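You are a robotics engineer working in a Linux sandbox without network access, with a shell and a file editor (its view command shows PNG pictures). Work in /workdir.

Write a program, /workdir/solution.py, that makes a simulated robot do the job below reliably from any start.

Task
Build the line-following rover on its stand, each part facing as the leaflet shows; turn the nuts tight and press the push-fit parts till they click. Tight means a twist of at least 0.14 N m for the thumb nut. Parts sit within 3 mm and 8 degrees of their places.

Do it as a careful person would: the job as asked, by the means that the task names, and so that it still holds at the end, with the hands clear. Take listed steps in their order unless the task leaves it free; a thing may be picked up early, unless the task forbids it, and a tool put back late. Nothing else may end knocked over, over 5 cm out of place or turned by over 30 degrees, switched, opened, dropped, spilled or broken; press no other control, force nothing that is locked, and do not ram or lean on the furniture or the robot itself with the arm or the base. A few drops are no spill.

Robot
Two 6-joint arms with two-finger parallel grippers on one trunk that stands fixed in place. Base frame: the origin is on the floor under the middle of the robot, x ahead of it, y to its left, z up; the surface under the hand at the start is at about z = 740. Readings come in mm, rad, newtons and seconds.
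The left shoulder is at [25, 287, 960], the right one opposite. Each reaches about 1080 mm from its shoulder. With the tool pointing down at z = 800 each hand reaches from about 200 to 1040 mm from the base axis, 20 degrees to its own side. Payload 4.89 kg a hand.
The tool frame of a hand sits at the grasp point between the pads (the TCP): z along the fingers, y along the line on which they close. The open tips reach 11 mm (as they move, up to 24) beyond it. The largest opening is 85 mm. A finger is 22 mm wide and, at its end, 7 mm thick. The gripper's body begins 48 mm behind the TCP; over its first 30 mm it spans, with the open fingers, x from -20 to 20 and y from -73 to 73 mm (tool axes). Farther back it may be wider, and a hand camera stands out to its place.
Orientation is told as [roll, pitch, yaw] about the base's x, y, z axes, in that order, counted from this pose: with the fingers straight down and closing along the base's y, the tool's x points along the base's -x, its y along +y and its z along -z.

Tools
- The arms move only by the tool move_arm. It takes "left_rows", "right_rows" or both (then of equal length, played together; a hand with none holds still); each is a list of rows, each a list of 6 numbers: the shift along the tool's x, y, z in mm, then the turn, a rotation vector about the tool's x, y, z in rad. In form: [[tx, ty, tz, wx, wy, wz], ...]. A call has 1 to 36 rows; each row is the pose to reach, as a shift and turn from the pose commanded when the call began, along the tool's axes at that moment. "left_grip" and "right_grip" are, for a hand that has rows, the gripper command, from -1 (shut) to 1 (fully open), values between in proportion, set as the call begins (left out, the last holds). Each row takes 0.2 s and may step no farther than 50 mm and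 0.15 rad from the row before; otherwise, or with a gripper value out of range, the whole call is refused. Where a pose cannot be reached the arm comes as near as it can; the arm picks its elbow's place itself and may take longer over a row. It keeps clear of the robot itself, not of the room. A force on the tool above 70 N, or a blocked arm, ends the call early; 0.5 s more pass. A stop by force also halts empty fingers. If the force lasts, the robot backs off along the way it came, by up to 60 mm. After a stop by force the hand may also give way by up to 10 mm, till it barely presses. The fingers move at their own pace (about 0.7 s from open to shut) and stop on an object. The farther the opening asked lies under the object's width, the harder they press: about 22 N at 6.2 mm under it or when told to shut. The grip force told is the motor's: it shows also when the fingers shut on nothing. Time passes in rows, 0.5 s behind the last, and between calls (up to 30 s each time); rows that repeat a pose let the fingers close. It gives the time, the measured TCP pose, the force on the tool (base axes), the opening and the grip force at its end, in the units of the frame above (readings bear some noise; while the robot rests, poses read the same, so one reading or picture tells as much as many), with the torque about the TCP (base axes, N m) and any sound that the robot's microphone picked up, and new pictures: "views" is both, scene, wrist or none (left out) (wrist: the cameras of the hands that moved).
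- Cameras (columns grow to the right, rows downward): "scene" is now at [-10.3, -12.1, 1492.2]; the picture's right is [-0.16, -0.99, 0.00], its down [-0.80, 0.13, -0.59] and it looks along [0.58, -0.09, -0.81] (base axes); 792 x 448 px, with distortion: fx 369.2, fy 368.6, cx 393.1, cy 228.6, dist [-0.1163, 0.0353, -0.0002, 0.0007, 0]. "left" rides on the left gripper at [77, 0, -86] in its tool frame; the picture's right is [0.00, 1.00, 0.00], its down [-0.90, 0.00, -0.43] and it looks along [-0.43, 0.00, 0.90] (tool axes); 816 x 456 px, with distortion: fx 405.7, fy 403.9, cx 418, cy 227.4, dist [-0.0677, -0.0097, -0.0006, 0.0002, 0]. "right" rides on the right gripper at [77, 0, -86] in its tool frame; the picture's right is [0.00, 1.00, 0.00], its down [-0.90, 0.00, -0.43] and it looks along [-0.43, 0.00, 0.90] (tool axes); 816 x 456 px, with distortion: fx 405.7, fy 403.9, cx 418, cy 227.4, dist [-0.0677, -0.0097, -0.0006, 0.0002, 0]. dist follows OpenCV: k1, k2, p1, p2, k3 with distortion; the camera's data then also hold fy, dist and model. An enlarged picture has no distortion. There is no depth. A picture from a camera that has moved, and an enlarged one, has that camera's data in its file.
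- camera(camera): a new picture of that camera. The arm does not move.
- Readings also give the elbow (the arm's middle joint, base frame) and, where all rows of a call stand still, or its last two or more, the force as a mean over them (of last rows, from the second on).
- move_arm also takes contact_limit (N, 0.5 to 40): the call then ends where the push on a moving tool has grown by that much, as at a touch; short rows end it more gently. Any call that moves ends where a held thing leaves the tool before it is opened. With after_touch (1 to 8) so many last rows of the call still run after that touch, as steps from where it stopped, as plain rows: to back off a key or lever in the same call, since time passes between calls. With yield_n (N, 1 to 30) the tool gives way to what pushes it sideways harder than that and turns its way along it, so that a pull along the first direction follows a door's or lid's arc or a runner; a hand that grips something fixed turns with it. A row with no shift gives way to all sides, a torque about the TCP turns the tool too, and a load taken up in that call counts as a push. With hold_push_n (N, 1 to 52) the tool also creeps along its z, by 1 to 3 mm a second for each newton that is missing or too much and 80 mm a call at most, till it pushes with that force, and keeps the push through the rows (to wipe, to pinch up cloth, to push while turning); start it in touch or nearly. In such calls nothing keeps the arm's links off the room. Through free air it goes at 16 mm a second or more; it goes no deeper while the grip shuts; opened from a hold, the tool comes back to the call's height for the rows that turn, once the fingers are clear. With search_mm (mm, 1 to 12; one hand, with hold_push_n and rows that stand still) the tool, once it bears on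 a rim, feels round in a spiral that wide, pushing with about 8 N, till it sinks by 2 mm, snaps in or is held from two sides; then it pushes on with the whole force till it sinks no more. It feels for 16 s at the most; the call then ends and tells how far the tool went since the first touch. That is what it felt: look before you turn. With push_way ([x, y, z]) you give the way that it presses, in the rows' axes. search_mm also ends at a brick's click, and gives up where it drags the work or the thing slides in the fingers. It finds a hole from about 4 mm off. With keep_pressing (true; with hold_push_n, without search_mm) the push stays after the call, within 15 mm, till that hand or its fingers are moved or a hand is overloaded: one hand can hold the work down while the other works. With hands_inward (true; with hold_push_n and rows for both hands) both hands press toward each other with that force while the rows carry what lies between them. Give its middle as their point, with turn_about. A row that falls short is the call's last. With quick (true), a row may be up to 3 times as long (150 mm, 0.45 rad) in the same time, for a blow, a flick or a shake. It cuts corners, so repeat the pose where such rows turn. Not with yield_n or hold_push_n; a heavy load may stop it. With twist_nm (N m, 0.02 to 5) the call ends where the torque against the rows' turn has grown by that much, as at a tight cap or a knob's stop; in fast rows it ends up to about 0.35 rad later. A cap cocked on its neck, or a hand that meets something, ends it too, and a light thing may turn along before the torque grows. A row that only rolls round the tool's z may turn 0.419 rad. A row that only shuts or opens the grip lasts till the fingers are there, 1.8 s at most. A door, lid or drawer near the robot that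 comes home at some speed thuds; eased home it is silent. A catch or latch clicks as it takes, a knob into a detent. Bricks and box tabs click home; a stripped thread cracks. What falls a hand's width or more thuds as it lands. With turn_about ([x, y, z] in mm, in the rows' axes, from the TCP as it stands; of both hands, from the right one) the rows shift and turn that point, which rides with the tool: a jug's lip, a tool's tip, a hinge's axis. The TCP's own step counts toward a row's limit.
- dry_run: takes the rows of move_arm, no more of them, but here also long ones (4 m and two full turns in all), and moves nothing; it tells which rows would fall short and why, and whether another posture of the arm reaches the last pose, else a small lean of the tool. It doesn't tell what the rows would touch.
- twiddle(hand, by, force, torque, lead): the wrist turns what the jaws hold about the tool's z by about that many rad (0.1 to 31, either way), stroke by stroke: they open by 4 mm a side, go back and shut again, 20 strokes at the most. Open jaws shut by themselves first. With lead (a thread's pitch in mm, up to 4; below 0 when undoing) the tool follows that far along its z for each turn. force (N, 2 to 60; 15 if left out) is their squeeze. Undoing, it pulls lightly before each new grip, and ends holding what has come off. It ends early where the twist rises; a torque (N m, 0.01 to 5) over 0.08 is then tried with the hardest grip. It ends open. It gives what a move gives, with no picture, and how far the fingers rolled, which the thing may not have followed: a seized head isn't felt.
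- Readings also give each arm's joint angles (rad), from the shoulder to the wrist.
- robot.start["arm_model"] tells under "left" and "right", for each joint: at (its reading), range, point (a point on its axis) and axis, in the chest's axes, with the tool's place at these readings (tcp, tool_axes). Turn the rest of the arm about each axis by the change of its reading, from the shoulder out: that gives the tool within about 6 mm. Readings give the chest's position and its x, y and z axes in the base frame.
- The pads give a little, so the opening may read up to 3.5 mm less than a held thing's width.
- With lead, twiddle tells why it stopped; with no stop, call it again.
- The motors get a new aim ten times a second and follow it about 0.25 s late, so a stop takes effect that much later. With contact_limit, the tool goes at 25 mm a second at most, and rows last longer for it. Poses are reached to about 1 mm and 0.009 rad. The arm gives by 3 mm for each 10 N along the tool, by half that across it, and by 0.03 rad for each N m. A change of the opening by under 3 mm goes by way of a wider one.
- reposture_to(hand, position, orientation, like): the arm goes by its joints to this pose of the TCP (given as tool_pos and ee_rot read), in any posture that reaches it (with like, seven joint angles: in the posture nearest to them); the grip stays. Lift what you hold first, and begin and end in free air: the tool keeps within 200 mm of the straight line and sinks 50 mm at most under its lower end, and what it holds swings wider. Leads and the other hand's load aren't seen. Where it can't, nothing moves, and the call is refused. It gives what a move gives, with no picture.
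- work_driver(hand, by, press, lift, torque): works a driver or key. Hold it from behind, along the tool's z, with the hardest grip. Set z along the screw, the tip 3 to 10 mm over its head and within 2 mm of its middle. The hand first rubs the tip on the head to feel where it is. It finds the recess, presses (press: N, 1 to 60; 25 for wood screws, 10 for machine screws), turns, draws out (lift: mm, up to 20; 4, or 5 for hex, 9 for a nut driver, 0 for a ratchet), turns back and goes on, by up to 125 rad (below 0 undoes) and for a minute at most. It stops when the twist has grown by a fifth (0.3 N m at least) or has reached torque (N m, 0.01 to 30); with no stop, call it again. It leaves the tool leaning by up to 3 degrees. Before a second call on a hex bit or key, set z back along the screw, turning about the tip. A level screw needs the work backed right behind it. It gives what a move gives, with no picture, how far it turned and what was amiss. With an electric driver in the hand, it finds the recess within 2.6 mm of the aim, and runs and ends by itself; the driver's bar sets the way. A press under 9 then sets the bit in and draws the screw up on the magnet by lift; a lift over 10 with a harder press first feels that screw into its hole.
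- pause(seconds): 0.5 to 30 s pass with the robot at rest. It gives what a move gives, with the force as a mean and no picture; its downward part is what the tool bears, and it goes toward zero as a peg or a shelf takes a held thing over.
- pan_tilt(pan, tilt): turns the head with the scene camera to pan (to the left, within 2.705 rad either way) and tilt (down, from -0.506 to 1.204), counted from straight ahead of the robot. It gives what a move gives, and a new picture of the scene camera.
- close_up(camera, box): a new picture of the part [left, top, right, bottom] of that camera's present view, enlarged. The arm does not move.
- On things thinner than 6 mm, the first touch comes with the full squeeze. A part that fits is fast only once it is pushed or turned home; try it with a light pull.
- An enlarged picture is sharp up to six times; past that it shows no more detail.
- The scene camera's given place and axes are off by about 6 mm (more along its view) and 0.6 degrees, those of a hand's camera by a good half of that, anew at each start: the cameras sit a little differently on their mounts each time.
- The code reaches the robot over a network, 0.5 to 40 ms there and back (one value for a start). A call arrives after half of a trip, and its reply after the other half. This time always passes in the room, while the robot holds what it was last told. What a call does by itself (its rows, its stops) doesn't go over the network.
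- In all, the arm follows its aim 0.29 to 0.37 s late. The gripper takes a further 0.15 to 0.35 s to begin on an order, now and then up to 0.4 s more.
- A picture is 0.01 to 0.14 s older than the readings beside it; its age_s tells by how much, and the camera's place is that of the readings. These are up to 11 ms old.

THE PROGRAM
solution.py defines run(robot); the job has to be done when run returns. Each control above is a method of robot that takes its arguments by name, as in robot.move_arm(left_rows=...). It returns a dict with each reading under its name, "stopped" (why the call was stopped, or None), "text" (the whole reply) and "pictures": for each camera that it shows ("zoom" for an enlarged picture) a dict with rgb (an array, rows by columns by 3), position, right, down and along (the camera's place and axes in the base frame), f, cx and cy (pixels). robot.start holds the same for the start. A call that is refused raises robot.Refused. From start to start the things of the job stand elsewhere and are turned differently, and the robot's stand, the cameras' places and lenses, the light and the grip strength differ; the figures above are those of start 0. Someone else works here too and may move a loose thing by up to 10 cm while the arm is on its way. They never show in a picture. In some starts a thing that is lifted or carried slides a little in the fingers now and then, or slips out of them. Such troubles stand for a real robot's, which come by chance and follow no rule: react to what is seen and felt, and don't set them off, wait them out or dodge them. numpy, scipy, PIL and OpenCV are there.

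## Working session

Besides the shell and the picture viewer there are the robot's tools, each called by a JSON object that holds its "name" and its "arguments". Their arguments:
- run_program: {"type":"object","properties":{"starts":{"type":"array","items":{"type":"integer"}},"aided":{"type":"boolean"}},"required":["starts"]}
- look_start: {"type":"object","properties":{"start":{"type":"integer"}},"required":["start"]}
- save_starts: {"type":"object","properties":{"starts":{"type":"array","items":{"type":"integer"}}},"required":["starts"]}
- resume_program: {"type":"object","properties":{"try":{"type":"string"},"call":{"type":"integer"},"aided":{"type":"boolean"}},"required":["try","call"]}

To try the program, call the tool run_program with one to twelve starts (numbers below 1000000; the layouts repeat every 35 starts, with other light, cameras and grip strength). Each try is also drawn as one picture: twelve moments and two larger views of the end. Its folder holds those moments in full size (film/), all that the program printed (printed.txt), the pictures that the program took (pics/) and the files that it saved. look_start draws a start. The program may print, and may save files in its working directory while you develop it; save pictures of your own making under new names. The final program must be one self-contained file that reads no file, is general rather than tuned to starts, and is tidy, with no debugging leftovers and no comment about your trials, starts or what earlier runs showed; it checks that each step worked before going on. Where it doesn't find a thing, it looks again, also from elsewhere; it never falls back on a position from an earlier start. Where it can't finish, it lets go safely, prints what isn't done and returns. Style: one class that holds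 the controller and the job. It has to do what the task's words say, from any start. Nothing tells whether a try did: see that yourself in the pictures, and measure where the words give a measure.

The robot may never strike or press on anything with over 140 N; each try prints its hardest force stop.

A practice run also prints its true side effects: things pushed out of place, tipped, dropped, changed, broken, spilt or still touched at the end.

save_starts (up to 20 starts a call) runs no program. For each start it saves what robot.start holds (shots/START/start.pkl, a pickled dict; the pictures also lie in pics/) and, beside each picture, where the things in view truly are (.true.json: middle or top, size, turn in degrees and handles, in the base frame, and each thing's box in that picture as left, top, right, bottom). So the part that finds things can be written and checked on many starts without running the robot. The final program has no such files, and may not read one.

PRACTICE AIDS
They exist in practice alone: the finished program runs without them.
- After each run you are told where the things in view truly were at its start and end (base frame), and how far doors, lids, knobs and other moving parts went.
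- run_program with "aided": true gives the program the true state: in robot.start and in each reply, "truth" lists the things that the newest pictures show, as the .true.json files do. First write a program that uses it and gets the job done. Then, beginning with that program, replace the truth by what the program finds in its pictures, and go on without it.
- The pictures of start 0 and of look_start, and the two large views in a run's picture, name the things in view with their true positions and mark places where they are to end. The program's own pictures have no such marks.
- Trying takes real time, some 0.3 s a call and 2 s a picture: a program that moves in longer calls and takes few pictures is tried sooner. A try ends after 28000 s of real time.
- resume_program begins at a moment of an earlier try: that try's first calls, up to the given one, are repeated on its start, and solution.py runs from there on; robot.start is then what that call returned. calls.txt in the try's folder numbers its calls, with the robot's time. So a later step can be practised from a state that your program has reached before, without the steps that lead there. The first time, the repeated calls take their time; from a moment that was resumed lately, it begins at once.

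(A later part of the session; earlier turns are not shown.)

View /workdir/tmp/m.png

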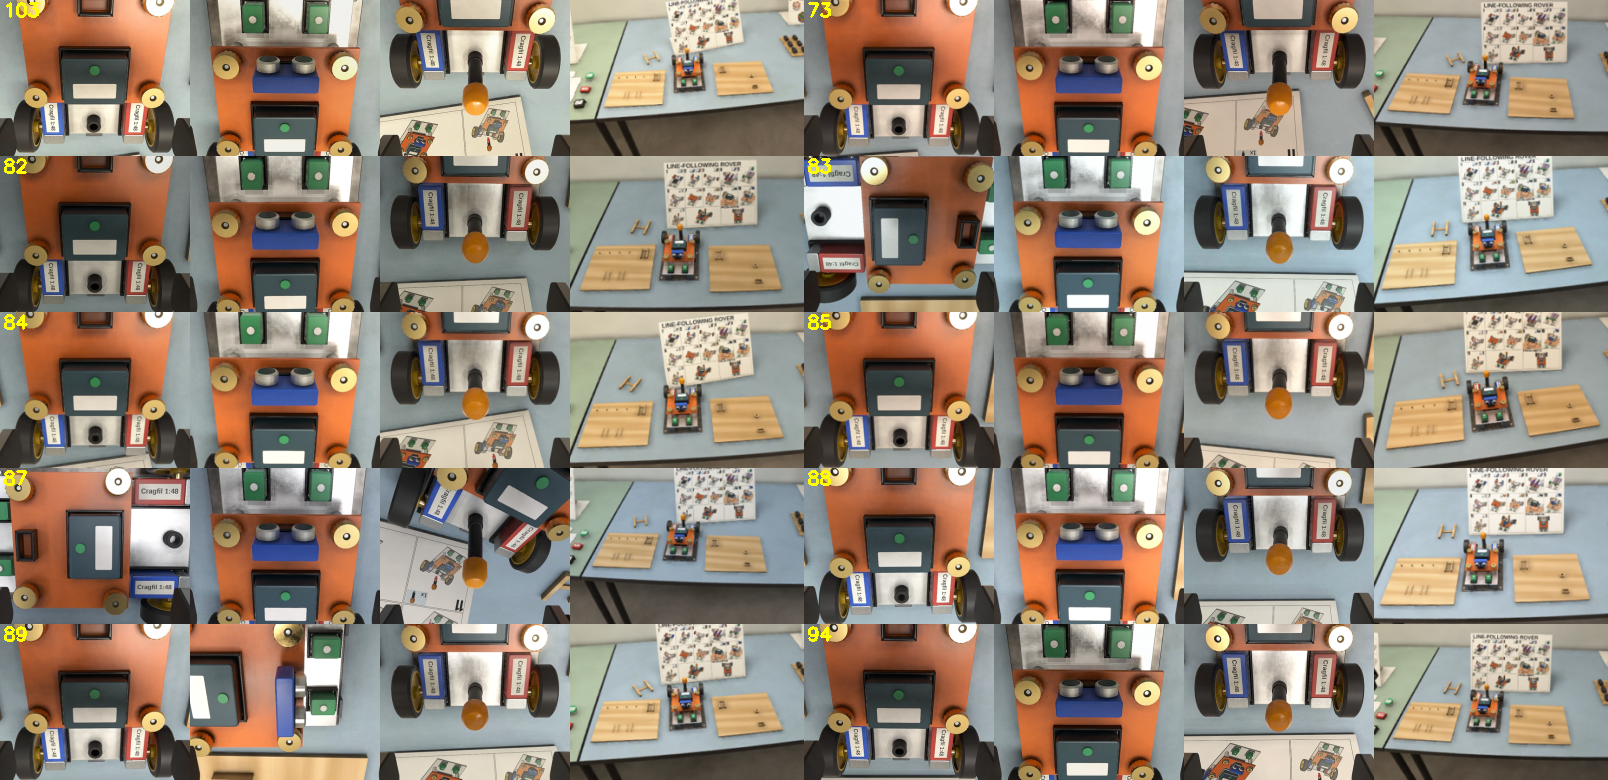

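```bash
cd /workdir; cut -c1-210 runs/033_start85/trace.txt | head -150; cat runs/033_start85/printed.txt | head -30
```

```text
[ 340s c72] chassis [735.1 -60.1 771.9] z[0. 0. 1.] x[ 1. -0. -0.] [('left', array([ 1.83, -1.88, -4.69, -0.21,  0.06, -0.09])), ('right', array([ 2.25,  1.68, -3.28,  0.17,  0.31,  0.  ]))] missing {} weak [('
[ 340s c72] == 0 red motor
[ 361s c78]  locate red motor True [569.  -11.  750.6] z[0.01 0.01 1.  ] x[ 0.69  0.72 -0.01] moved [0.7  0.02] views [30, 31] share 0.75 
[ 362s c78]  plan  right w 21.6 open 34.6 cost 0.0 take z [-0.01 -0.01 -1.  ] goal [794.8 -17.2 805.2] z[ 0. -0. -1.] x[-1.  0. -0.] spare 279
[ 370s c84]  take w 20.7 [-0.53  0.   -0.66 -0.27 -0.38 -0.04] view 32
[ 376s c87]  aim held [ 0.88 -0.06 -1.02 -0.23 -0.19  0.01] base [-0.55  0.01  0.27  0.01 -0.2   0.15] view 33
[ 382s c93]    adv 5.5 [ 0.3 -0.6  7.2] 1.7:1 [ 0.1 -0.4  1.7] F [-0.5, 0.1, 0.7] w 20.7
[ 383s c94]    adv 22 [ 0.1 -0.4  1.7] 0.6:-1!snap!touch [ 0.1 -0.4  0.6] F [-1.3, 0.0, -1.4] w 20.7
[ 387s c98]  seated view 34 [ 0.23 -0.08  0.29 -0.44 -0.74  0.15] share 0.64 owed 0 base [ 0.45 -0.25 -0.29 -0.08  0.1  -0.09]
[ 387s c98] mem 287
[ 387s c98] == 1 blue motor
[ 396s c103]  locate blue motor True [ 745.  -161.3  754.6] z[-0.1   0.47  0.87] x[-0.98 -0.2   0.  ] moved [1.73 0.06] views [35, 36] share 0.63 
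[ 397s c103]  plan NONE
[ 398s c103]  plan NONE
[ 398s c103]  RELAY  right w 55.6 open 68.6 cost 0.9 take z [ 0.05 -0.24 -0.97] goal [ 635.  -275.8  779. ] z[ 0.   -0.26 -0.97] x[ 0.    0.97 -0.26] spare 183
[ 411s c113]  take w 54.9 [-0.27  0.    0.23  0.13  0.18 -0.05] view 37
[ 420s c117]    . {'contact_limit': 3} d [ 635.5 -275.   775.8] F [0.7, 0.5, 1.0] w 54.9 ['touch']
[ 422s c119]  put down ('blue motor', '[ 635.5 -280.   758.7] z[0. 0. 1.] x[ 1. -0. -0.]')
[ 429s c124]  locate blue motor True [ 635.4 -280.1  759. ] z[0. 0. 1.] x[ 1. -0. -0.] moved [0.36 0.  ] views [38, 39] share 0.68 
[ 429s c124]  plan  right w 21.6 open 34.6 cost 0.0 take z [-0. -0. -1.] goal [ 794.5 -103.4  805.3] z[ 0. -0. -1.] x[-1.  0. -0.] spare 274
[ 436s c129]  take w 20.5 [-0.15  0.   -0.64  0.03 -0.14 -0.29] view 40
[ 442s c132]  aim held [ 0.7  -0.07 -1.   -0.14  0.11  0.08] base [-0.59 -0.17 -0.03 -0.05 -0.08 -0.02] view 41
[ 444s c134]    adv 5.5 [-0.   0.1  7.2] 2.0:1!touch [0.4 0.6 2. ] F [-0.8, -0.6, 0.9] w 20.5
[ 448s c138]    adv 22 [0.4 0.6 2. ] 2.0:1!touch 1.8:2 0.8:3(-1,-0,-0)!snap 0.8:1 [0.1 0.1 0.8] F [0.1, 0.4, 0.5] w 20.5
[ 452s c142]  seated view 42 [ 0.14  0.12  0.26  0.22 -0.31  0.14] share 0.63 owed 0 base [ 0.45 -0.21  0.19  0.08  0.04  0.07]
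[ 452s c142] == 2 wheel
[ 463s c148]  locate wheel True [762.7  83.1 775.6] z[-0.21  0.01  0.98] x[-0.98  0.01 -0.21] moved [1.55 0.05] views [43, 44] share 0.56 
[ 463s c148]  plan  left w 56 open 69 cost 0.0 take z [-0. -0. -1.] goal [813.8  12.5 796.9] z[ 0. -0. -1.] x[ 0. -1.  0.] spare 147
[ 463s c148]  PROD wheel ('left', '[813.8  36.2 803.2] z[ 0.   -0.3  -0.96] x[-0.   -0.96  0.3 ]') share 0.56
[ 471s c156]  take w 54.7 [-0.01  0.    0.68 -0.11  0.16 -0.11] view 45
[ 475s c159]  aim held [-0.51 -0.    0.49  0.    0.22 -0.02] base [ 0.46  0.33  0.13 -0.03 -0.02 -0.1 ] view 46
[ 483s c165]    adv 2.7 [-0.4 15.1  0.2] 4.3:-0 [-0.6  4.3 -0.3] F [-0.4, -0.1, -1.1] w 54.7
[ 484s c166]  aim held [-0.22 -0.03  0.15 -0.   -0.2   0.04] base [-0.14 -0.16  0.18 -0.03 -0.03 -0.01] view 47
[ 488s c169]    adv 4.5 [-0.4  4.6 -0.6] 4.6:-0 4.0:-0 2.9:0 [-0.5  2.9 -0.8] F [1.5, 0.1, -0.7] w 54.7
[ 492s c173]  PROD wheel ('left', '[814.2  36.2 803.2] z[ 0.   -0.3  -0.95] x[-0.   -0.95  0.3 ]') share 0.65
[ 502s c179]    adv 4.5 [-0.5 14.4  2. ] 0.5:2!touch 0.6:1 0.1:3 -0.5:1!snap [-0.7 -0.5  1.9] F [0.2, 0.8, 0.7] w 0.2
[ 511s c186]  seated view 50 [ 0.08  0.47  0.16  0.28 -0.    0.41] share 0.68 owed 0 base [-0.15  0.04 -0.34 -0.04 -0.04 -0.55]
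[ 511s c186] == 3 wheel
[ 523s c193]  locate wheel True [ 740.1 -216.2  775.4] z[-0.14  0.    0.99] x[0.99 0.   0.14] moved [0.28 0.01] views [51, 52] share 0.6 
[ 523s c193]  plan  right w 56 open 69 cost 0.0 take z [ 0. -0. -1.] goal [ 813.  -134.7  797.1] z[ 0. -0. -1.] x[ 0.01  1.   -0.  ] spare 216
[ 523s c193]  PROD wheel ('right', '[ 812.7 -158.3  803.5] z[ 0.01  0.29 -0.96] x[-0.01 -0.96 -0.29]') share 0.6
[ 530s c199]  take w 54.9 [-0.43  0.    0.3  -0.11 -0.1  -0.15] view 53
[ 535s c202]  aim held [ 0.22 -0.08  0.08  0.    0.42 -0.01] base [ 0.14  0.27  0.09  0.06 -0.02  0.27] view 54
[ 541s c208]    adv 2.7 [  0.2 -15.4   0.5] 5.1:0(1,-0,-1) [-0.2 -5.1 -0.5] F [1.4, -0.4, -0.8] w 54.9
[ 542s c209]  aim held [-0.05 -0.01  0.02  0.   -0.09  0.05] base [ 0.1   0.09  0.2   0.11 -0.05  0.16] view 55
[ 544s c210]    adv 4.5 [-0.5 -5.4 -0.6] 2.5:-0 [-0.2 -2.5 -0.5] F [0.7, 0.0, -0.3] w 54.9
[ 548s c214]  PROD wheel ('right', '[ 813.6 -157.7  803.5] z[ 0.    0.3  -0.96] x[-0.   -0.96 -0.3 ]') share 0.76
[ 556s c219]    adv 4.5 [ -1.4 -15.   -0.3] -1.4:1!touch -2.4:1(2,-0,0)!snap [-0.2  2.4  0.1] F [1.6, -1.8, 0.5] w 0.1
[ 564s c226]  seated view 58 [ 0.04 -0.41  0.09 -0.16 -0.    0.18] share 0.75 owed 0 base [-0.4   0.6  -0.52 -0.02  0.14  0.91]
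[ 564s c226] == 4 cell
[ 573s c232]  locate cell True [536.  150.8 748.3] z[0.17 0.17 0.97] x[-0.73  0.69  0.01] moved [0.6  0.01] views [59, 60] share 0.87 
[ 574s c232]  plan  right w 18 open 31 cost 0.0 take z [-0.  0. -1.] goal [727.6 -42.8 802.5] z[ 0.  0. -1.] x[-1.   -0.01 -0.  ] spare 150
[ 589s c245]  take w 17.5 [ 0.18  0.    0.02 -0.29 -0.04  0.26] view 61
[ 597s c249]  aim held [ 0.18 -0.05 -0.49  0.   -0.05 -0.38] base [-0.    0.4   0.31 -0.04 -0.07 -0.05] view 62
[ 600s c252]    adv 5.5 [-0.3 -0.1 16. ] 10.3:-0 [-0.4 -0.1 10.3] F [0.2, -0.1, -0.1] w 17.5
[ 612s c263]    adv 27 [-0.4 -0.1 10.3] 6.6:-1!touch 6.6:2 6.6:4(-1,2,-0) 6.2:6(-1,-0,-0) 5.6:7(-2,-1,-0) 5.2:9(-2,2,-0) 4.7:12(-2,1,-0) 1.5:8(-2,-1,-0)!snap 1.5:5(1,-1,0) 1.5:3 1.4:0 [-0.3 -0.2  1.4] F [-0.4, 
[ 616s c267]  seated view 63 [ 0.55  0.01  0.27  0.02 -1.29 -0.21] share 0.85 owed 0 base [-0.12 -0.34  0.08  0.03 -0.1   0.12]
[ 616s c267] == 5 cell
[ 626s c274]  locate cell True [658.5 289.2 756.2] z[-0.31 -0.02  0.95] x[ 0.12 -0.99  0.02] moved [0.29 0.01] views [64, 65] share 0.78 
[ 626s c274]  plan  left w 18 open 25 cost 0.0 take z [ 0.   -0.02 -1.  ] goal [727.8 -76.8 802.9] z[ 0.  0. -1.] x[-1.   -0.01 -0.  ] spare 300
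[ 633s c280]  take w 17.5 [ 0.    0.    0.28  0.23 -0.16 -0.15] view 66
[ 639s c284]  aim held [ 0.21 -0.05 -0.54  0.    0.46  0.17] base [ 0.15  0.51  0.19 -0.17  0.14 -0.24] view 67
[ 645s c290]    adv 5.5 [ 0.2  0.2 15.8] 11.6:-1 [-0.  -0.  11.6] F [-0.7, -0.1, -0.8] w 17.5
[ 657s c303]    adv 27 [-0.  -0.  11.6] 6.2:-0!touch 6.2:-0 6.2:4 5.8:5(-2,1,-0) 5.5:7(-2,1,-0) 5.0:9 4.7:11(-3,-0,-0) 2.5:8 0.9:8(-2,2,-0)!snap 0.9:6(-2,1,-0) 0.8:3(2,-0,0) 0.8:3 0.8:0 [ 0.1 -0.5  0.8] F [-0.1
[ 661s c307]  seated view 68 [ 0.5  -0.19  0.32  0.01 -0.84 -0.05] share 0.91 owed 0 base [ 0.06 -0.51 -0.06 -0.06 -0.18 -0.07]
[ 661s c307] == 6 line sensor
[ 667s c312]  locate line sensor True [620.4 299.3 758. ] z[ 0.01 -0.01  1.  ] x[-0.73  0.69  0.01] moved [0.34 0.03] views [69, 70] share 0.76 
[ 668s c312]  plan  left w 16 open 29 cost 0.0 take z [-0.01  0.01 -1.  ] goal [651.5 -34.1 805.2] z[ 0. -0. -1.] x[-1.   -0.01 -0.  ] spare 264
[ 673s c318]  take w 14.9 [ 0.3   0.   -0.11  0.31  0.03 -0.01] view 71
[ 678s c321]  aim held [ 0.2  -0.04 -0.45 -0.07  0.45 -0.05] base [-0.15 -0.1   0.12  0.08 -0.03  0.11] view 72
[ 683s c327]    adv 5.5 [ 0.3 -0.8  7.3] 2.6:0 [ 0.1 -0.4  2.6] F [0.1, 0.2, 0.5] w 14.9
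[ 684s c328]    adv 22 [ 0.1 -0.4  2.6] 0.7:-3(1,1,0)!snap!touch [ 0.3 -0.2  0.7] F [0.8, 1.4, -2.5] w 14.9
[ 688s c332]  seated view 73 [0.37 0.04 0.18 0.2  0.58 0.01] share 0.9 owed 0 base [ 0.06 -0.05  0.14  0.03  0.02  0.09]
[ 688s c332] == 7 line sensor
[ 696s c339]  locate line sensor True [ 682.4 -473.2  749.7] z[0.   0.01 1.  ] x[ 0.24  0.97 -0.01] moved [0.66 0.04] views [74, 75] share 0.81 
[ 696s c339]  plan  right w 16 open 29 cost 0.0 take z [-0.   -0.01 -1.  ] goal [651.8 -86.6 805.6] z[ 0. -0. -1.] x[-1.   -0.01 -0.  ] spare 303
[ 702s c344]  take w 14.6 [-0.1   0.    0.1  -0.03 -0.01 -0.3 ] view 76
[ 707s c348]  aim held [ 0.21 -0.05 -0.51 -0.26  0.51  0.11] base [-0.11 -0.09  0.05 -0.12  0.07  0.03] view 77
[ 710s c351]    adv 5.5 [0. 0. 8.] 2.3:1 [0.7 0.  2.3] F [0.1, 0.2, 0.8] w 14.6
[ 712s c352]    adv 22 [0.7 0.  2.3] 0.3:-3!snap!touch [0.  0.  0.3] F [1.0, -0.8, -3.3] w 14.6
[ 715s c356]  seated view 78 [ 0.2   0.01  0.13 -0.09  0.7  -0.08] share 0.91 owed 0 base [-0.19 -0.08 -0.05  0.06  0.09 -0.03]
[ 715s c356] == 8 spacer
[ 769s c403]  album 22 79
[ 780s c410]  locate spacer True [834.3  74.3 745.1] z[-0.99 -0.17  0.  ] x[ 0.04 -0.19  0.98] moved [3.12 0.12] views [101, 102] share 0.83 
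[ 780s c410]  plan NONE
[ 781s c410]  plan NONE
[ 782s c410]  RELAY NONE
[ 808s c410]  RELAY NONE
[ 810s c410]  RELAY  left w 12 open 25 cost 0.0 take z [-0. -0. -1.] goal [659.5  92.1 777.3] z[ 0.  0. -1.] x[-1.  0.  0.] spare 57
[ 812s c410]  RELAY  left w 12 open 25 cost 0.0 take z [-0. -0. -1.] goal [659.5  92.1 777.3] z[ 0.  0. -1.] x[-1.  0.  0.] spare 49
[ 813s c410]  RELAY  left w 12 open 25 cost 0.0 take z [-0. -0. -1.] goal [659.5  92.1 777.3] z[ 0.  0. -1.] x[-1.  0.  0.] spare 69
[ 815s c410]  RELAY  left w 12 open 25 cost 0.0 take z [-0. -0. -1.] goal [659.5  92.1 777.3] z[ 0.  0. -1.] x[-1.  0.  0.] spare 46
[ 815s c410]  SHOVE spacer (array([0.92, 0.38, 0.  ]), 35, 'left', '[805.5  81.2 772.8] z[ 0.27 -0.66 -0.7 ] x[ 0.27 -0.64  0.72]')
[ 856s c422]  locate spacer False [850.2  77.1 745.1] z[-0.99 -0.17  0.  ] x[ 0.04 -0.23  0.97] moved [22.9  0. ] views [103, 104, 105] share -0.04 
[ 862s c428]   places [[888, 60, 752], [883, 120, 752], [918, 98, 752], [838, 78, 752], [903, 80, 772]]
[ 875s c433]  locate spacer True [834.4  74.3 745.1] z[0.98 0.18 0.01] x[ 0.09 -0.55  0.83] moved [0.69 0.03] views [109, 110] share 0.87 
[ 875s c433]   follow 3 views (106, 108) doubtful [] missing 0
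[ 875s c433]  HUNT spacer [869.51  89.46 745.09] missing 0 [('[834.4  74.3 745.1] z[0.98 0.18 0.01] x[ 0.09 -0.55  0.83]', np.float64(0.87), '')]
[ 880s c438]  locate spacer True [834.3  74.3 745.3] z[0.98 0.17 0.  ] x[ 0.09 -0.53  0.84] moved [0.27 0.01] views [111, 112] share 0.88 
[ 881s c438]  plan NONE
[ 881s c438]  plan NONE
[ 883s c438]  RELAY NONE
[ 913s c438]  RELAY NONE
[ 916s c438]  RELAY  left w 12 open 25 cost 0.0 take z [ 0.  0. -1.] goal [659.5  92.1 777.3] z[ 0.  0. -1.] x[-1.  0.  0.] spare 58
[ 918s c438]  RELAY  left w 12 open 25 cost 0.0 take z [ 0.  0. -1.] goal [659.5  92.1 777.3] z[ 0.  0. -1.] x[-1.  0.  0.] spare 51
[ 920s c438]  RELAY  left w 12 open 25 cost 0.0 take z [ 0.  0. -1.] goal [659.5  92.1 777.3] z[ 0.  0. -1.] x[-1.  0.  0.] spare 70
[ 922s c438]  RELAY  left w 12 open 25 cost 0.0 take z [ 0.  0. -1.] goal [659.5  92.1 777.3] z[ 0.  0. -1.] x[-1.  0.  0.] spare 48
[ 922s c438]  SHOVE spacer (array([0.92, 0.38, 0.  ]), 35, 'left', '[805.5  81.1 773.1] z[ 0.27 -0.66 -0.7 ] x[-0.27  0.64 -0.72]')
[ 968s c450]  locate spacer False [849.3  76.5 746.3] z[-0.92 -0.28 -0.27] x[-0.15 -0.4   0.91] moved [23.46  0.3 ] views [113, 114, 115] share -0.1 
[ 975s c456]   places [[888, 59, 752], [883, 119, 752], [838, 77, 752], [918, 99, 752], [905, 79, 772]]
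[ 989s c461]  locate spacer True [835.3  73.8 745.4] z[0.98 0.18 0.01] x[-0.04  0.16  0.99] moved [0.32 0.03] views [119, 120] share 0.9 
[ 989s c461]   follow 3 views (116, 118) doubtful [] missing 0
[ 989s c461]  HUNT spacer [869.51  88.36 745.34] missing 0 [('[835.3  73.8 745.4] z[0.98 0.18 0.01] x[-0.04  0.16  0.99]', np.float64(0.9), '')]
[ 995s c466]  locate spacer True [835.4  73.9 745.4] z[0.98 0.18 0.01] x[-0.04  0.16  0.99] moved [0.16 0.  ] views [121, 122] share 0.9 
[ 996s c466]  plan NONE
[ 996s c466]  plan NONE
[ 999s c466]  RELAY NONE
[1034s c466]  RELAY NONE
[1037s c466]  RELAY  left w 12 open 25 cost 0.0 take z [ 0.01  0.   -1.  ] goal [659.5  92.1 777.3] z[ 0.  0. -1.] x[-1.  0.  0.] spare 59
[1040s c466]  RELAY  left w 12 open 25 cost 0.0 take z [ 0.01  0.   -1.  ] goal [659.5  92.1 777.3] z[ 0.  0. -1.] x[-1.  0.  0.] spare 70
[1042s c466]  RELAY  left w 12 open 25 cost 0.0 take z [ 0.01  0.   -1.  ] goal [659.5  92.1 777.3] z[ 0.  0. -1.] x[-1.  0.  0.] spare 51
[1044s c466]  RELAY  left w 12 open 25 cost 0.0 take z [ 0.01  0.   -1.  ] goal [659.5  92.1 777.3] z[ 0.  0. -1.] x[-1.  0.  0.] spare 48
[1044s c466]  SHOVE spacer (array([0.92, 0.38, 0.  ]), 35, 'left', '[808.3  72.8 775. ] z[ 0.15 -0.36 -0.92] x[ 0.35 -0.85  0.39]')
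[1091s c479]  locate spacer False [852.8  76.8 745.8] z[-0.98 -0.17 -0.03] x[-0.03 -0.03  1.  ] moved [20.23  0.02] views [123, 124, 125] share -0.09 
[1104s c486]   places [[833, 74, 752], [883, 59, 752], [876, 119, 752], [918, 86, 752], [808, 49, 752]]
[1119s c491]  locate spacer True [836.1  73.7 745.4] z[-0.98 -0.18  0.01] x[ 0.06 -0.27  0.96] moved [1.3 0.1] views [129, 130] share 0.82 
[1119s c491]   follow 3 views (126, 128) doubtful [] missing 0
[1119s c491]  HUNT spacer [869.76  87.86 745.35] missing 0 [('[836.1  73.7 745.4] z[-0.98 -0.18  0.01] x[ 0.06 -0.27  0.96]', np.float64(0.82), '')]
[1127s c496]  locate spacer True [836.2  73.6 745.3] z[ 0.98  0.18 -0.01] x[0.01 0.   1.  ] moved [0.18 0.  ] views [131, 132] share 0.83 
[1128s c496]  plan NONE
[1129s c496]  plan NONE
[1133s c496]  RELAY NONE
[1161s c496]  RELAY AWKWARD left w 12 open 25 cost 1.8 take z [-0.01 -0.   -1.  ] goal [677.5  92.1 778.8] z[ 0.  0. -1.] x[-1. -0. -0.] spare 63
[1187s c501]  take w 11.0 [-1.22  0.    0.62 -0.17 -0.22  0.01] view 133
[1198s c504]    . {'contact_limit': 3} d [677.   93.3 775.7] F [0.6, -0.4, 0.5] w 11.0 ['touch']
[1200s c506]  put down ('spacer', '[665.3  93.3 753.2] z[ 1.   -0.    0.01] x[ 0.01  0.   -1.  ]')
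[1209s c511]  locate spacer True [665.   93.3 753.3] z[-1.    0.    0.02] x[ 0.02 -0.31  0.95] moved [0.33 0.02] views [134, 135] share 0.86 
[1209s c511]  plan NONE
[1210s c511]  plan NONE
[1212s c511]  RELAY  right w 12 open 25 cost 1.2 take z [ 0.7  -0.   -0.72] goal [ 678.2 -206.2  787.1] z[-0.5  -0.5  -0.71] x[-0.5  -0.5   0.71] spare 120
[1231s c520]  take w 11.3 [ 0.09  0.    0.07 -0.23  0.07 -0.12] view 136
[1245s c524]    . {'contact_limit': 3} d [ 678.4 -205.9  784.5] F [-0.4, -0.4, 1.5] w 11.3 ['touch']
[1247s c526]  put down ('spacer', '[ 664.7 -219.7  763.1] z[-0. -0. -1.] x[ 0.71  0.7  -0.  ]')
[1255s c531]  locate spacer True [ 665.5 -219.7  762.2] z[-0.    0.01  1.  ] x[ 1.   -0.04  0.  ] moved [1.26 0.01] views [137, 138] share 0.56 
[1256s c531]  plan  right w 12 open 25 cost 0.0 take z [ 0.   -0.01 -1.  ] goal [681.  -16.4 812.7] z[ 0. -0. -1.] x[ 0.01 -1.    0.  ] spare 289
[1266s c539]  take w 11.5 [-0.32  0.   -0.52 -0.16  0.05  0.26] view 139
[1277s c543]  aim held [-0.05 -0.06  0.15  0.13 -0.31  0.  ] base [ 0.68 -0.26 -0.21 -0.23 -0.08  0.16] view 140
[1284s c549]    adv 5.5 [-0.6  0.6 46.9] 41.6:1 [-0.3  0.6 41.6] F [0.1, -0.5, 0.6] w 11.5
[1312s c562]    adv 8 [-0.3  0.6 41.6] 13.6:0!touch 13.9:-0 12.7:-0 -1.1:0!touch -1.1:-0 -1.1:3 -1.2:5 -1.2:5 -1.2:7(-1,-1,0) -1.2:9(-2,-1,0) -1.2:4 -1.2:3 -1.1:0 [ 0.6  0.6 -1.1] F [0.2, -0.2, 0.3] w 11.5
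[1317s c566]  seated view 141 [0.23 0.17 0.08 2.98 0.14 0.01] share 0.39 owed 0 base [ 0.41 -0.16 -0.11 -0.28  0.02  0.26]
The rover is built.
real 2633 s; {'HUNT': 3, 'RELAY': 23, 'PROD': 4, 'AWKWARD': 1, 'SHOVE': 3}
```

```bash
cd /workdir; grep -n "def " src/*.py | cut -c1-150; wc -l src/*.py
```

```text
src/a_geom.py:21:def unit(v):
src/a_geom.py:26:def turn(vector):
src/a_geom.py:30:def turn_vector(matrix):
src/a_geom.py:34:def pose(place=(0, 0, 0), axes=np.eye(3)):
src/a_geom.py:40:def apply(matrix, points):
src/a_geom.py:44:def shifted(matrix, shift):
src/a_geom.py:48:def between(a, b):
src/a_geom.py:57:def levelled(matrix):
src/a_geom.py:62:def gap(a, b):
src/a_geom.py:67:def downward(yaw=0.0, lean=0.0):
src/b_shape.py:9:def box(colour, centre, size, rounding=0.0):
src/b_shape.py:14:def rod(colour, centre, axis, diameter, length, rounding=0.0):
src/b_shape.py:20:def frame(colour, centre, size, wall):
src/b_shape.py:27:def edges_of(solid, spacing):
src/b_shape.py:32:    def along(k):
src/b_shape.py:57:def shape(solids, spacing=2.0):
src/b_shape.py:68:def cast(body, origin, rays):
src/b_shape.py:90:def outline(body, eye):
src/b_shape.py:117:def skin(solids, spacing):
src/b_shape.py:131:def distance(solids, points):
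src/b_shape.py:144:def moved(solids, place):
src/c_parts.py:10:def hold(centre, across, width, face, depth, aside=np.zeros(3)):
src/c_parts.py:20:def kind(name, solids, rests, holds=(), colour='any', spin=None, flip=None, engage=0.0, push=0.0, lean=0.55,
src/c_parts.py:34:def motor(colour, side):
src/c_parts.py:113:def board(side, fixtures):
src/c_parts.py:129:def seat(part, place, axes=np.eye(3), way=-Z, on='chassis'):
src/c_parts.py:143:def due(part):
src/c_parts.py:148:def look_alikes(part, place, step=np.pi / 12):
src/c_parts.py:160:def difference(part, a, b):
src/c_parts.py:168:def nearest_alike(part, place, like):
src/c_parts.py:177:def lowest(body, axes):
src/c_parts.py:182:def thing(part, place, share=1.0):
src/c_parts.py:187:def overlap(part, place, other, margin=0.0):
src/c_parts.py:192:def size_of(body):
src/d_arm.py:13:def tip(width):
src/d_arm.py:18:def fingers(inner, outer=None):
src/d_arm.py:23:    def pair(half, near, far, top, bottom):
src/d_arm.py:31:def gripper(inner, outer):
src/d_arm.py:40:def posture(hand, tool):
src/d_arm.py:56:def reachable(hand, tool, spare=12):
src/d_arm.py:61:def hand_for(point):
src/d_arm.py:65:def path(hand, start, end, stride=40.0):
src/d_arm.py:70:    def at(share):
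src/d_arm.py:82:def cloud_of(points):
src/d_arm.py:86:def nearest(solids, place, cloud, most, least=-np.inf):
src/d_arm.py:97:def clearance(hand, tool, opening, cloud, floor, load=None, most=25, least=-np.inf):
src/d_arm.py:110:def grips(part, awkward):
src/d_arm.py:135:def lean_of(tool):
src/d_arm.py:140:def slope_of(tool):
src/d_arm.py:145:def cheapest(options, extra, patience=8):
src/e_vision.py:26:def likeness(rgb):
src/e_vision.py:39:def evidence_table():
src/e_vision.py:55:def balance(rgb):
src/e_vision.py:69:def make_view(picture, camera, screens=()):
src/e_vision.py:80:def screened(view, things, without=None):
src/e_vision.py:86:def project(view, points):
src/e_vision.py:91:def rays(view, pixels):
src/e_vision.py:96:def seen(view, points):
src/e_vision.py:107:def sample(image, pixels):
src/e_vision.py:111:def codes(rgb):
src/e_vision.py:123:def surface(body, eye):
src/e_vision.py:136:def edges_near(view, body, place, reach):
src/e_vision.py:172:def stiffness(shift, angle, axes=np.eye(3)):
src/e_vision.py:182:def twist_between(a, b):
src/e_vision.py:186:def refine(body, place, views, reaches, belief=LOOSELY):
src/e_vision.py:207:def rate(body, place, views, slack=0.35):
src/e_vision.py:227:def fitted(body, place, views, reaches, belief=LOOSELY, slack=0.35):
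src/e_vision.py:232:def refine_widely(body, place, views, stride, belief):
src/e_vision.py:240:def patch(view, centre, radius, grain):
src/e_vision.py:261:def match(body, place, area, shifts, grain):
src/e_vision.py:280:def resting_turns(part, yaws=None):
src/e_vision.py:292:def search(part, near, views, reach, floors, turns, tilts=0, keep=6):
src/e_vision.py:306:    def best_place(axes):
src/e_vision.py:319:def distinct(part, guesses, angle, most=12):
src/e_vision.py:328:def settle(part, guesses, views, reaches=(4, 2, 1)):
src/e_vision.py:333:def by_its_hole(place, views):
src/e_vision.py:346:def covered(view, solids_at):
src/e_vision.py:356:def novelty(view):
src/e_vision.py:364:def hints(view, part, known):
src/e_vision.py:366:    def pixels_of(test):
src/e_vision.py:385:def spots(part, views, known, levels, most):
src/e_vision.py:404:def between_boards(view, height):
src/e_vision.py:412:def best_views(views, point, radius, count=3):
src/e_vision.py:420:def hand_eye(views, fits):
src/e_vision.py:439:def true_mount(views, mount, place):
src/f_job.py:19:    def __init__(self, robot):
src/f_job.py:38:    def tool(self, hand):
src/f_job.py:42:    def width(self, hand):
src/f_job.py:45:    def play(self, hand, poses, opening=None, **options):
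src/f_job.py:60:    def listen(self):
src/f_job.py:65:    def move(self, hand, goal, opening=None, stride=40.0, **options):
src/f_job.py:68:    def stay(self, hand, rows, opening=None, **options):
src/f_job.py:71:    def home_in(self, hand, goal, within):
src/f_job.py:81:    def force(self, hand):
src/f_job.py:84:    def resistance(self, hand, way):
src/f_job.py:87:    def nudge(self, hand, shift):
src/f_job.py:90:    def advance(self, hand, way, length, most):
src/f_job.py:115:    def travel(self, hand, goal, opening=None):
src/f_job.py:122:        def room(tool, floor):
src/f_job.py:125:        def leeway(tool):
src/f_job.py:150:    def back_off(self, hand, length=55):
src/f_job.py:153:    def park(self, hand):
src/f_job.py:158:    def use(self, hand):
src/f_job.py:165:    def chassis(self):
src/f_job.py:168:    def work_area(self, margin=(0, 0)):
src/f_job.py:171:    def fixed(self):
src/f_job.py:174:    def known(self, without=None):
src/f_job.py:177:    def screens(self, part):
src/f_job.py:182:    def forget(self, part):
src/f_job.py:185:    def obstacles(self, things=None):
src/f_job.py:190:    def relief(self, things, middle, extent):
src/f_job.py:200:    def floors(self, point, radius):
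src/f_job.py:207:    def track(self, base, views, part):
src/f_job.py:218:    def missing(self, part):
src/f_job.py:223:    def picture(self, camera, centre, half):
src/f_job.py:233:    def look(self, hand, point, radius, screens=()):
src/f_job.py:245:    def go_and_look(self, hand, point, radius, cost, ranges=(220, 290, 370), without=None):
src/f_job.py:255:        def hindrance(tool):
src/f_job.py:269:    def look_anew(self, hand, point, radius, views, axis=None, **options):
src/f_job.py:274:        def cost(tool, sight):
src/f_job.py:288:    def find_stand(self):
src/f_job.py:311:    def calibrate(self, hand):
src/f_job.py:326:    def sweep(self, hand, slant=0.0):
src/f_job.py:336:    def tour(self, slant=0.0):
src/f_job.py:347:    def fill_album(self):
src/f_job.py:353:    def revisit(self):
src/f_job.py:363:    def find_furniture(self, views):
src/f_job.py:374:    def find_deck_rest(self, views):
src/f_job.py:387:    def identify(self, part, views, places, count, least, reach=None):
src/f_job.py:406:    def sunk(self, part, place):
src/f_job.py:410:    def possible(self, part, place):
src/f_job.py:415:    def is_new(self, guess, others=()):
src/f_job.py:421:    def places_for(self, part, views, middle, extent):
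src/f_job.py:428:    def find_parts(self, part, views, least=FOUND):
src/f_job.py:434:    def survey(self):
src/f_job.py:450:    def locate(self, part):
src/f_job.py:477:    def dismiss(self, part):
src/f_job.py:483:    def confirm(self, part):
src/f_job.py:491:    def follow_up(self, part, views, area, likely, enough):
src/f_job.py:496:        def guesses():
src/f_job.py:513:    def hunt(self, part, near):
src/f_job.py:532:    def failures(self, hand, tool):
src/f_job.py:536:    def hardship(self, hand, tool, opening, cloud, way_in=(0, 0, 0)):
src/f_job.py:549:    def plan(self, part, things, goals, way_in=(0, 0, 0), play=4.5, awkward=False):
src/f_job.py:569:        def extra(plan):
src/f_job.py:582:    def plan_seating(self, part, step, things):
src/f_job.py:587:        def goals(grip):
src/f_job.py:596:    def free_spots(self, part, avoid):
src/f_job.py:604:        def disc(radius):
src/f_job.py:624:    def plan_relay(self, part, things, avoid, awkward):
src/f_job.py:636:        def goals(grip):
src/f_job.py:645:    def plan_prod(self, step, things):
src/f_job.py:659:    def plan_push(self, part, cloud, way, length):
src/f_job.py:664:        def room(push):
src/f_job.py:679:    def plan_shove(self, part, things, avoid):
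src/f_job.py:691:        def extra(shove):
src/f_job.py:698:    def in_the_way(self, part, hand, tool, way_in, opening, load=None):
src/f_job.py:706:    def holding(self, hand):
src/f_job.py:709:    def dropped(self, hand):
src/f_job.py:712:    def grasp(self, part, plan):
src/f_job.py:742:    def lift(self, hand):
src/f_job.py:746:        def room(shift):
src/f_job.py:749:        def free(aside):
src/f_job.py:759:    def draw(self, hand, way):
src/f_job.py:762:    def let_go(self, hand, play):
src/f_job.py:771:    def lose(self, hand):
src/f_job.py:777:    def put_down(self, hand, place):
src/f_job.py:790:    def put_aside(self, hand):
src/f_job.py:798:    def aim(self, hand, step, place):
src/f_job.py:813:    def short(self, hand, step):
src/f_job.py:817:    def insert(self, hand, step, place):
src/f_job.py:839:    def tighten(self, hand, step):
src/f_job.py:853:    def seat(self, hand, step, place):
src/f_job.py:873:    def finish(self, hand, step):
src/f_job.py:891:    def prod(self, step, part):
src/f_job.py:903:    def refasten(self, steps, middle, part, due):
src/f_job.py:909:    def secure(self, part, step, views, least=FAINT):
src/f_job.py:929:    def accept(self, part, step, place):
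src/f_job.py:939:    def relay(self, part, avoid):
src/f_job.py:948:    def shove(self, part, avoid):
src/f_job.py:966:    def seat_of(self, step):
src/f_job.py:969:    def way(self, step):
src/f_job.py:972:    def entered(self, part, step):
src/f_job.py:978:    def make_way(self, part, step, plan):
src/f_job.py:1005:    def work_on(self, part, step):
src/f_job.py:1024:    def do(self, step):
src/f_job.py:1050:    def withdraw(self):
src/f_job.py:1059:    def build(self):
src/f_job.py:1073:def run(robot):
    70 src/a_geom.py
   149 src/b_shape.py
   193 src/c_parts.py
   158 src/d_arm.py
   455 src/e_vision.py
  1074 src/f_job.py
  2099 total
```

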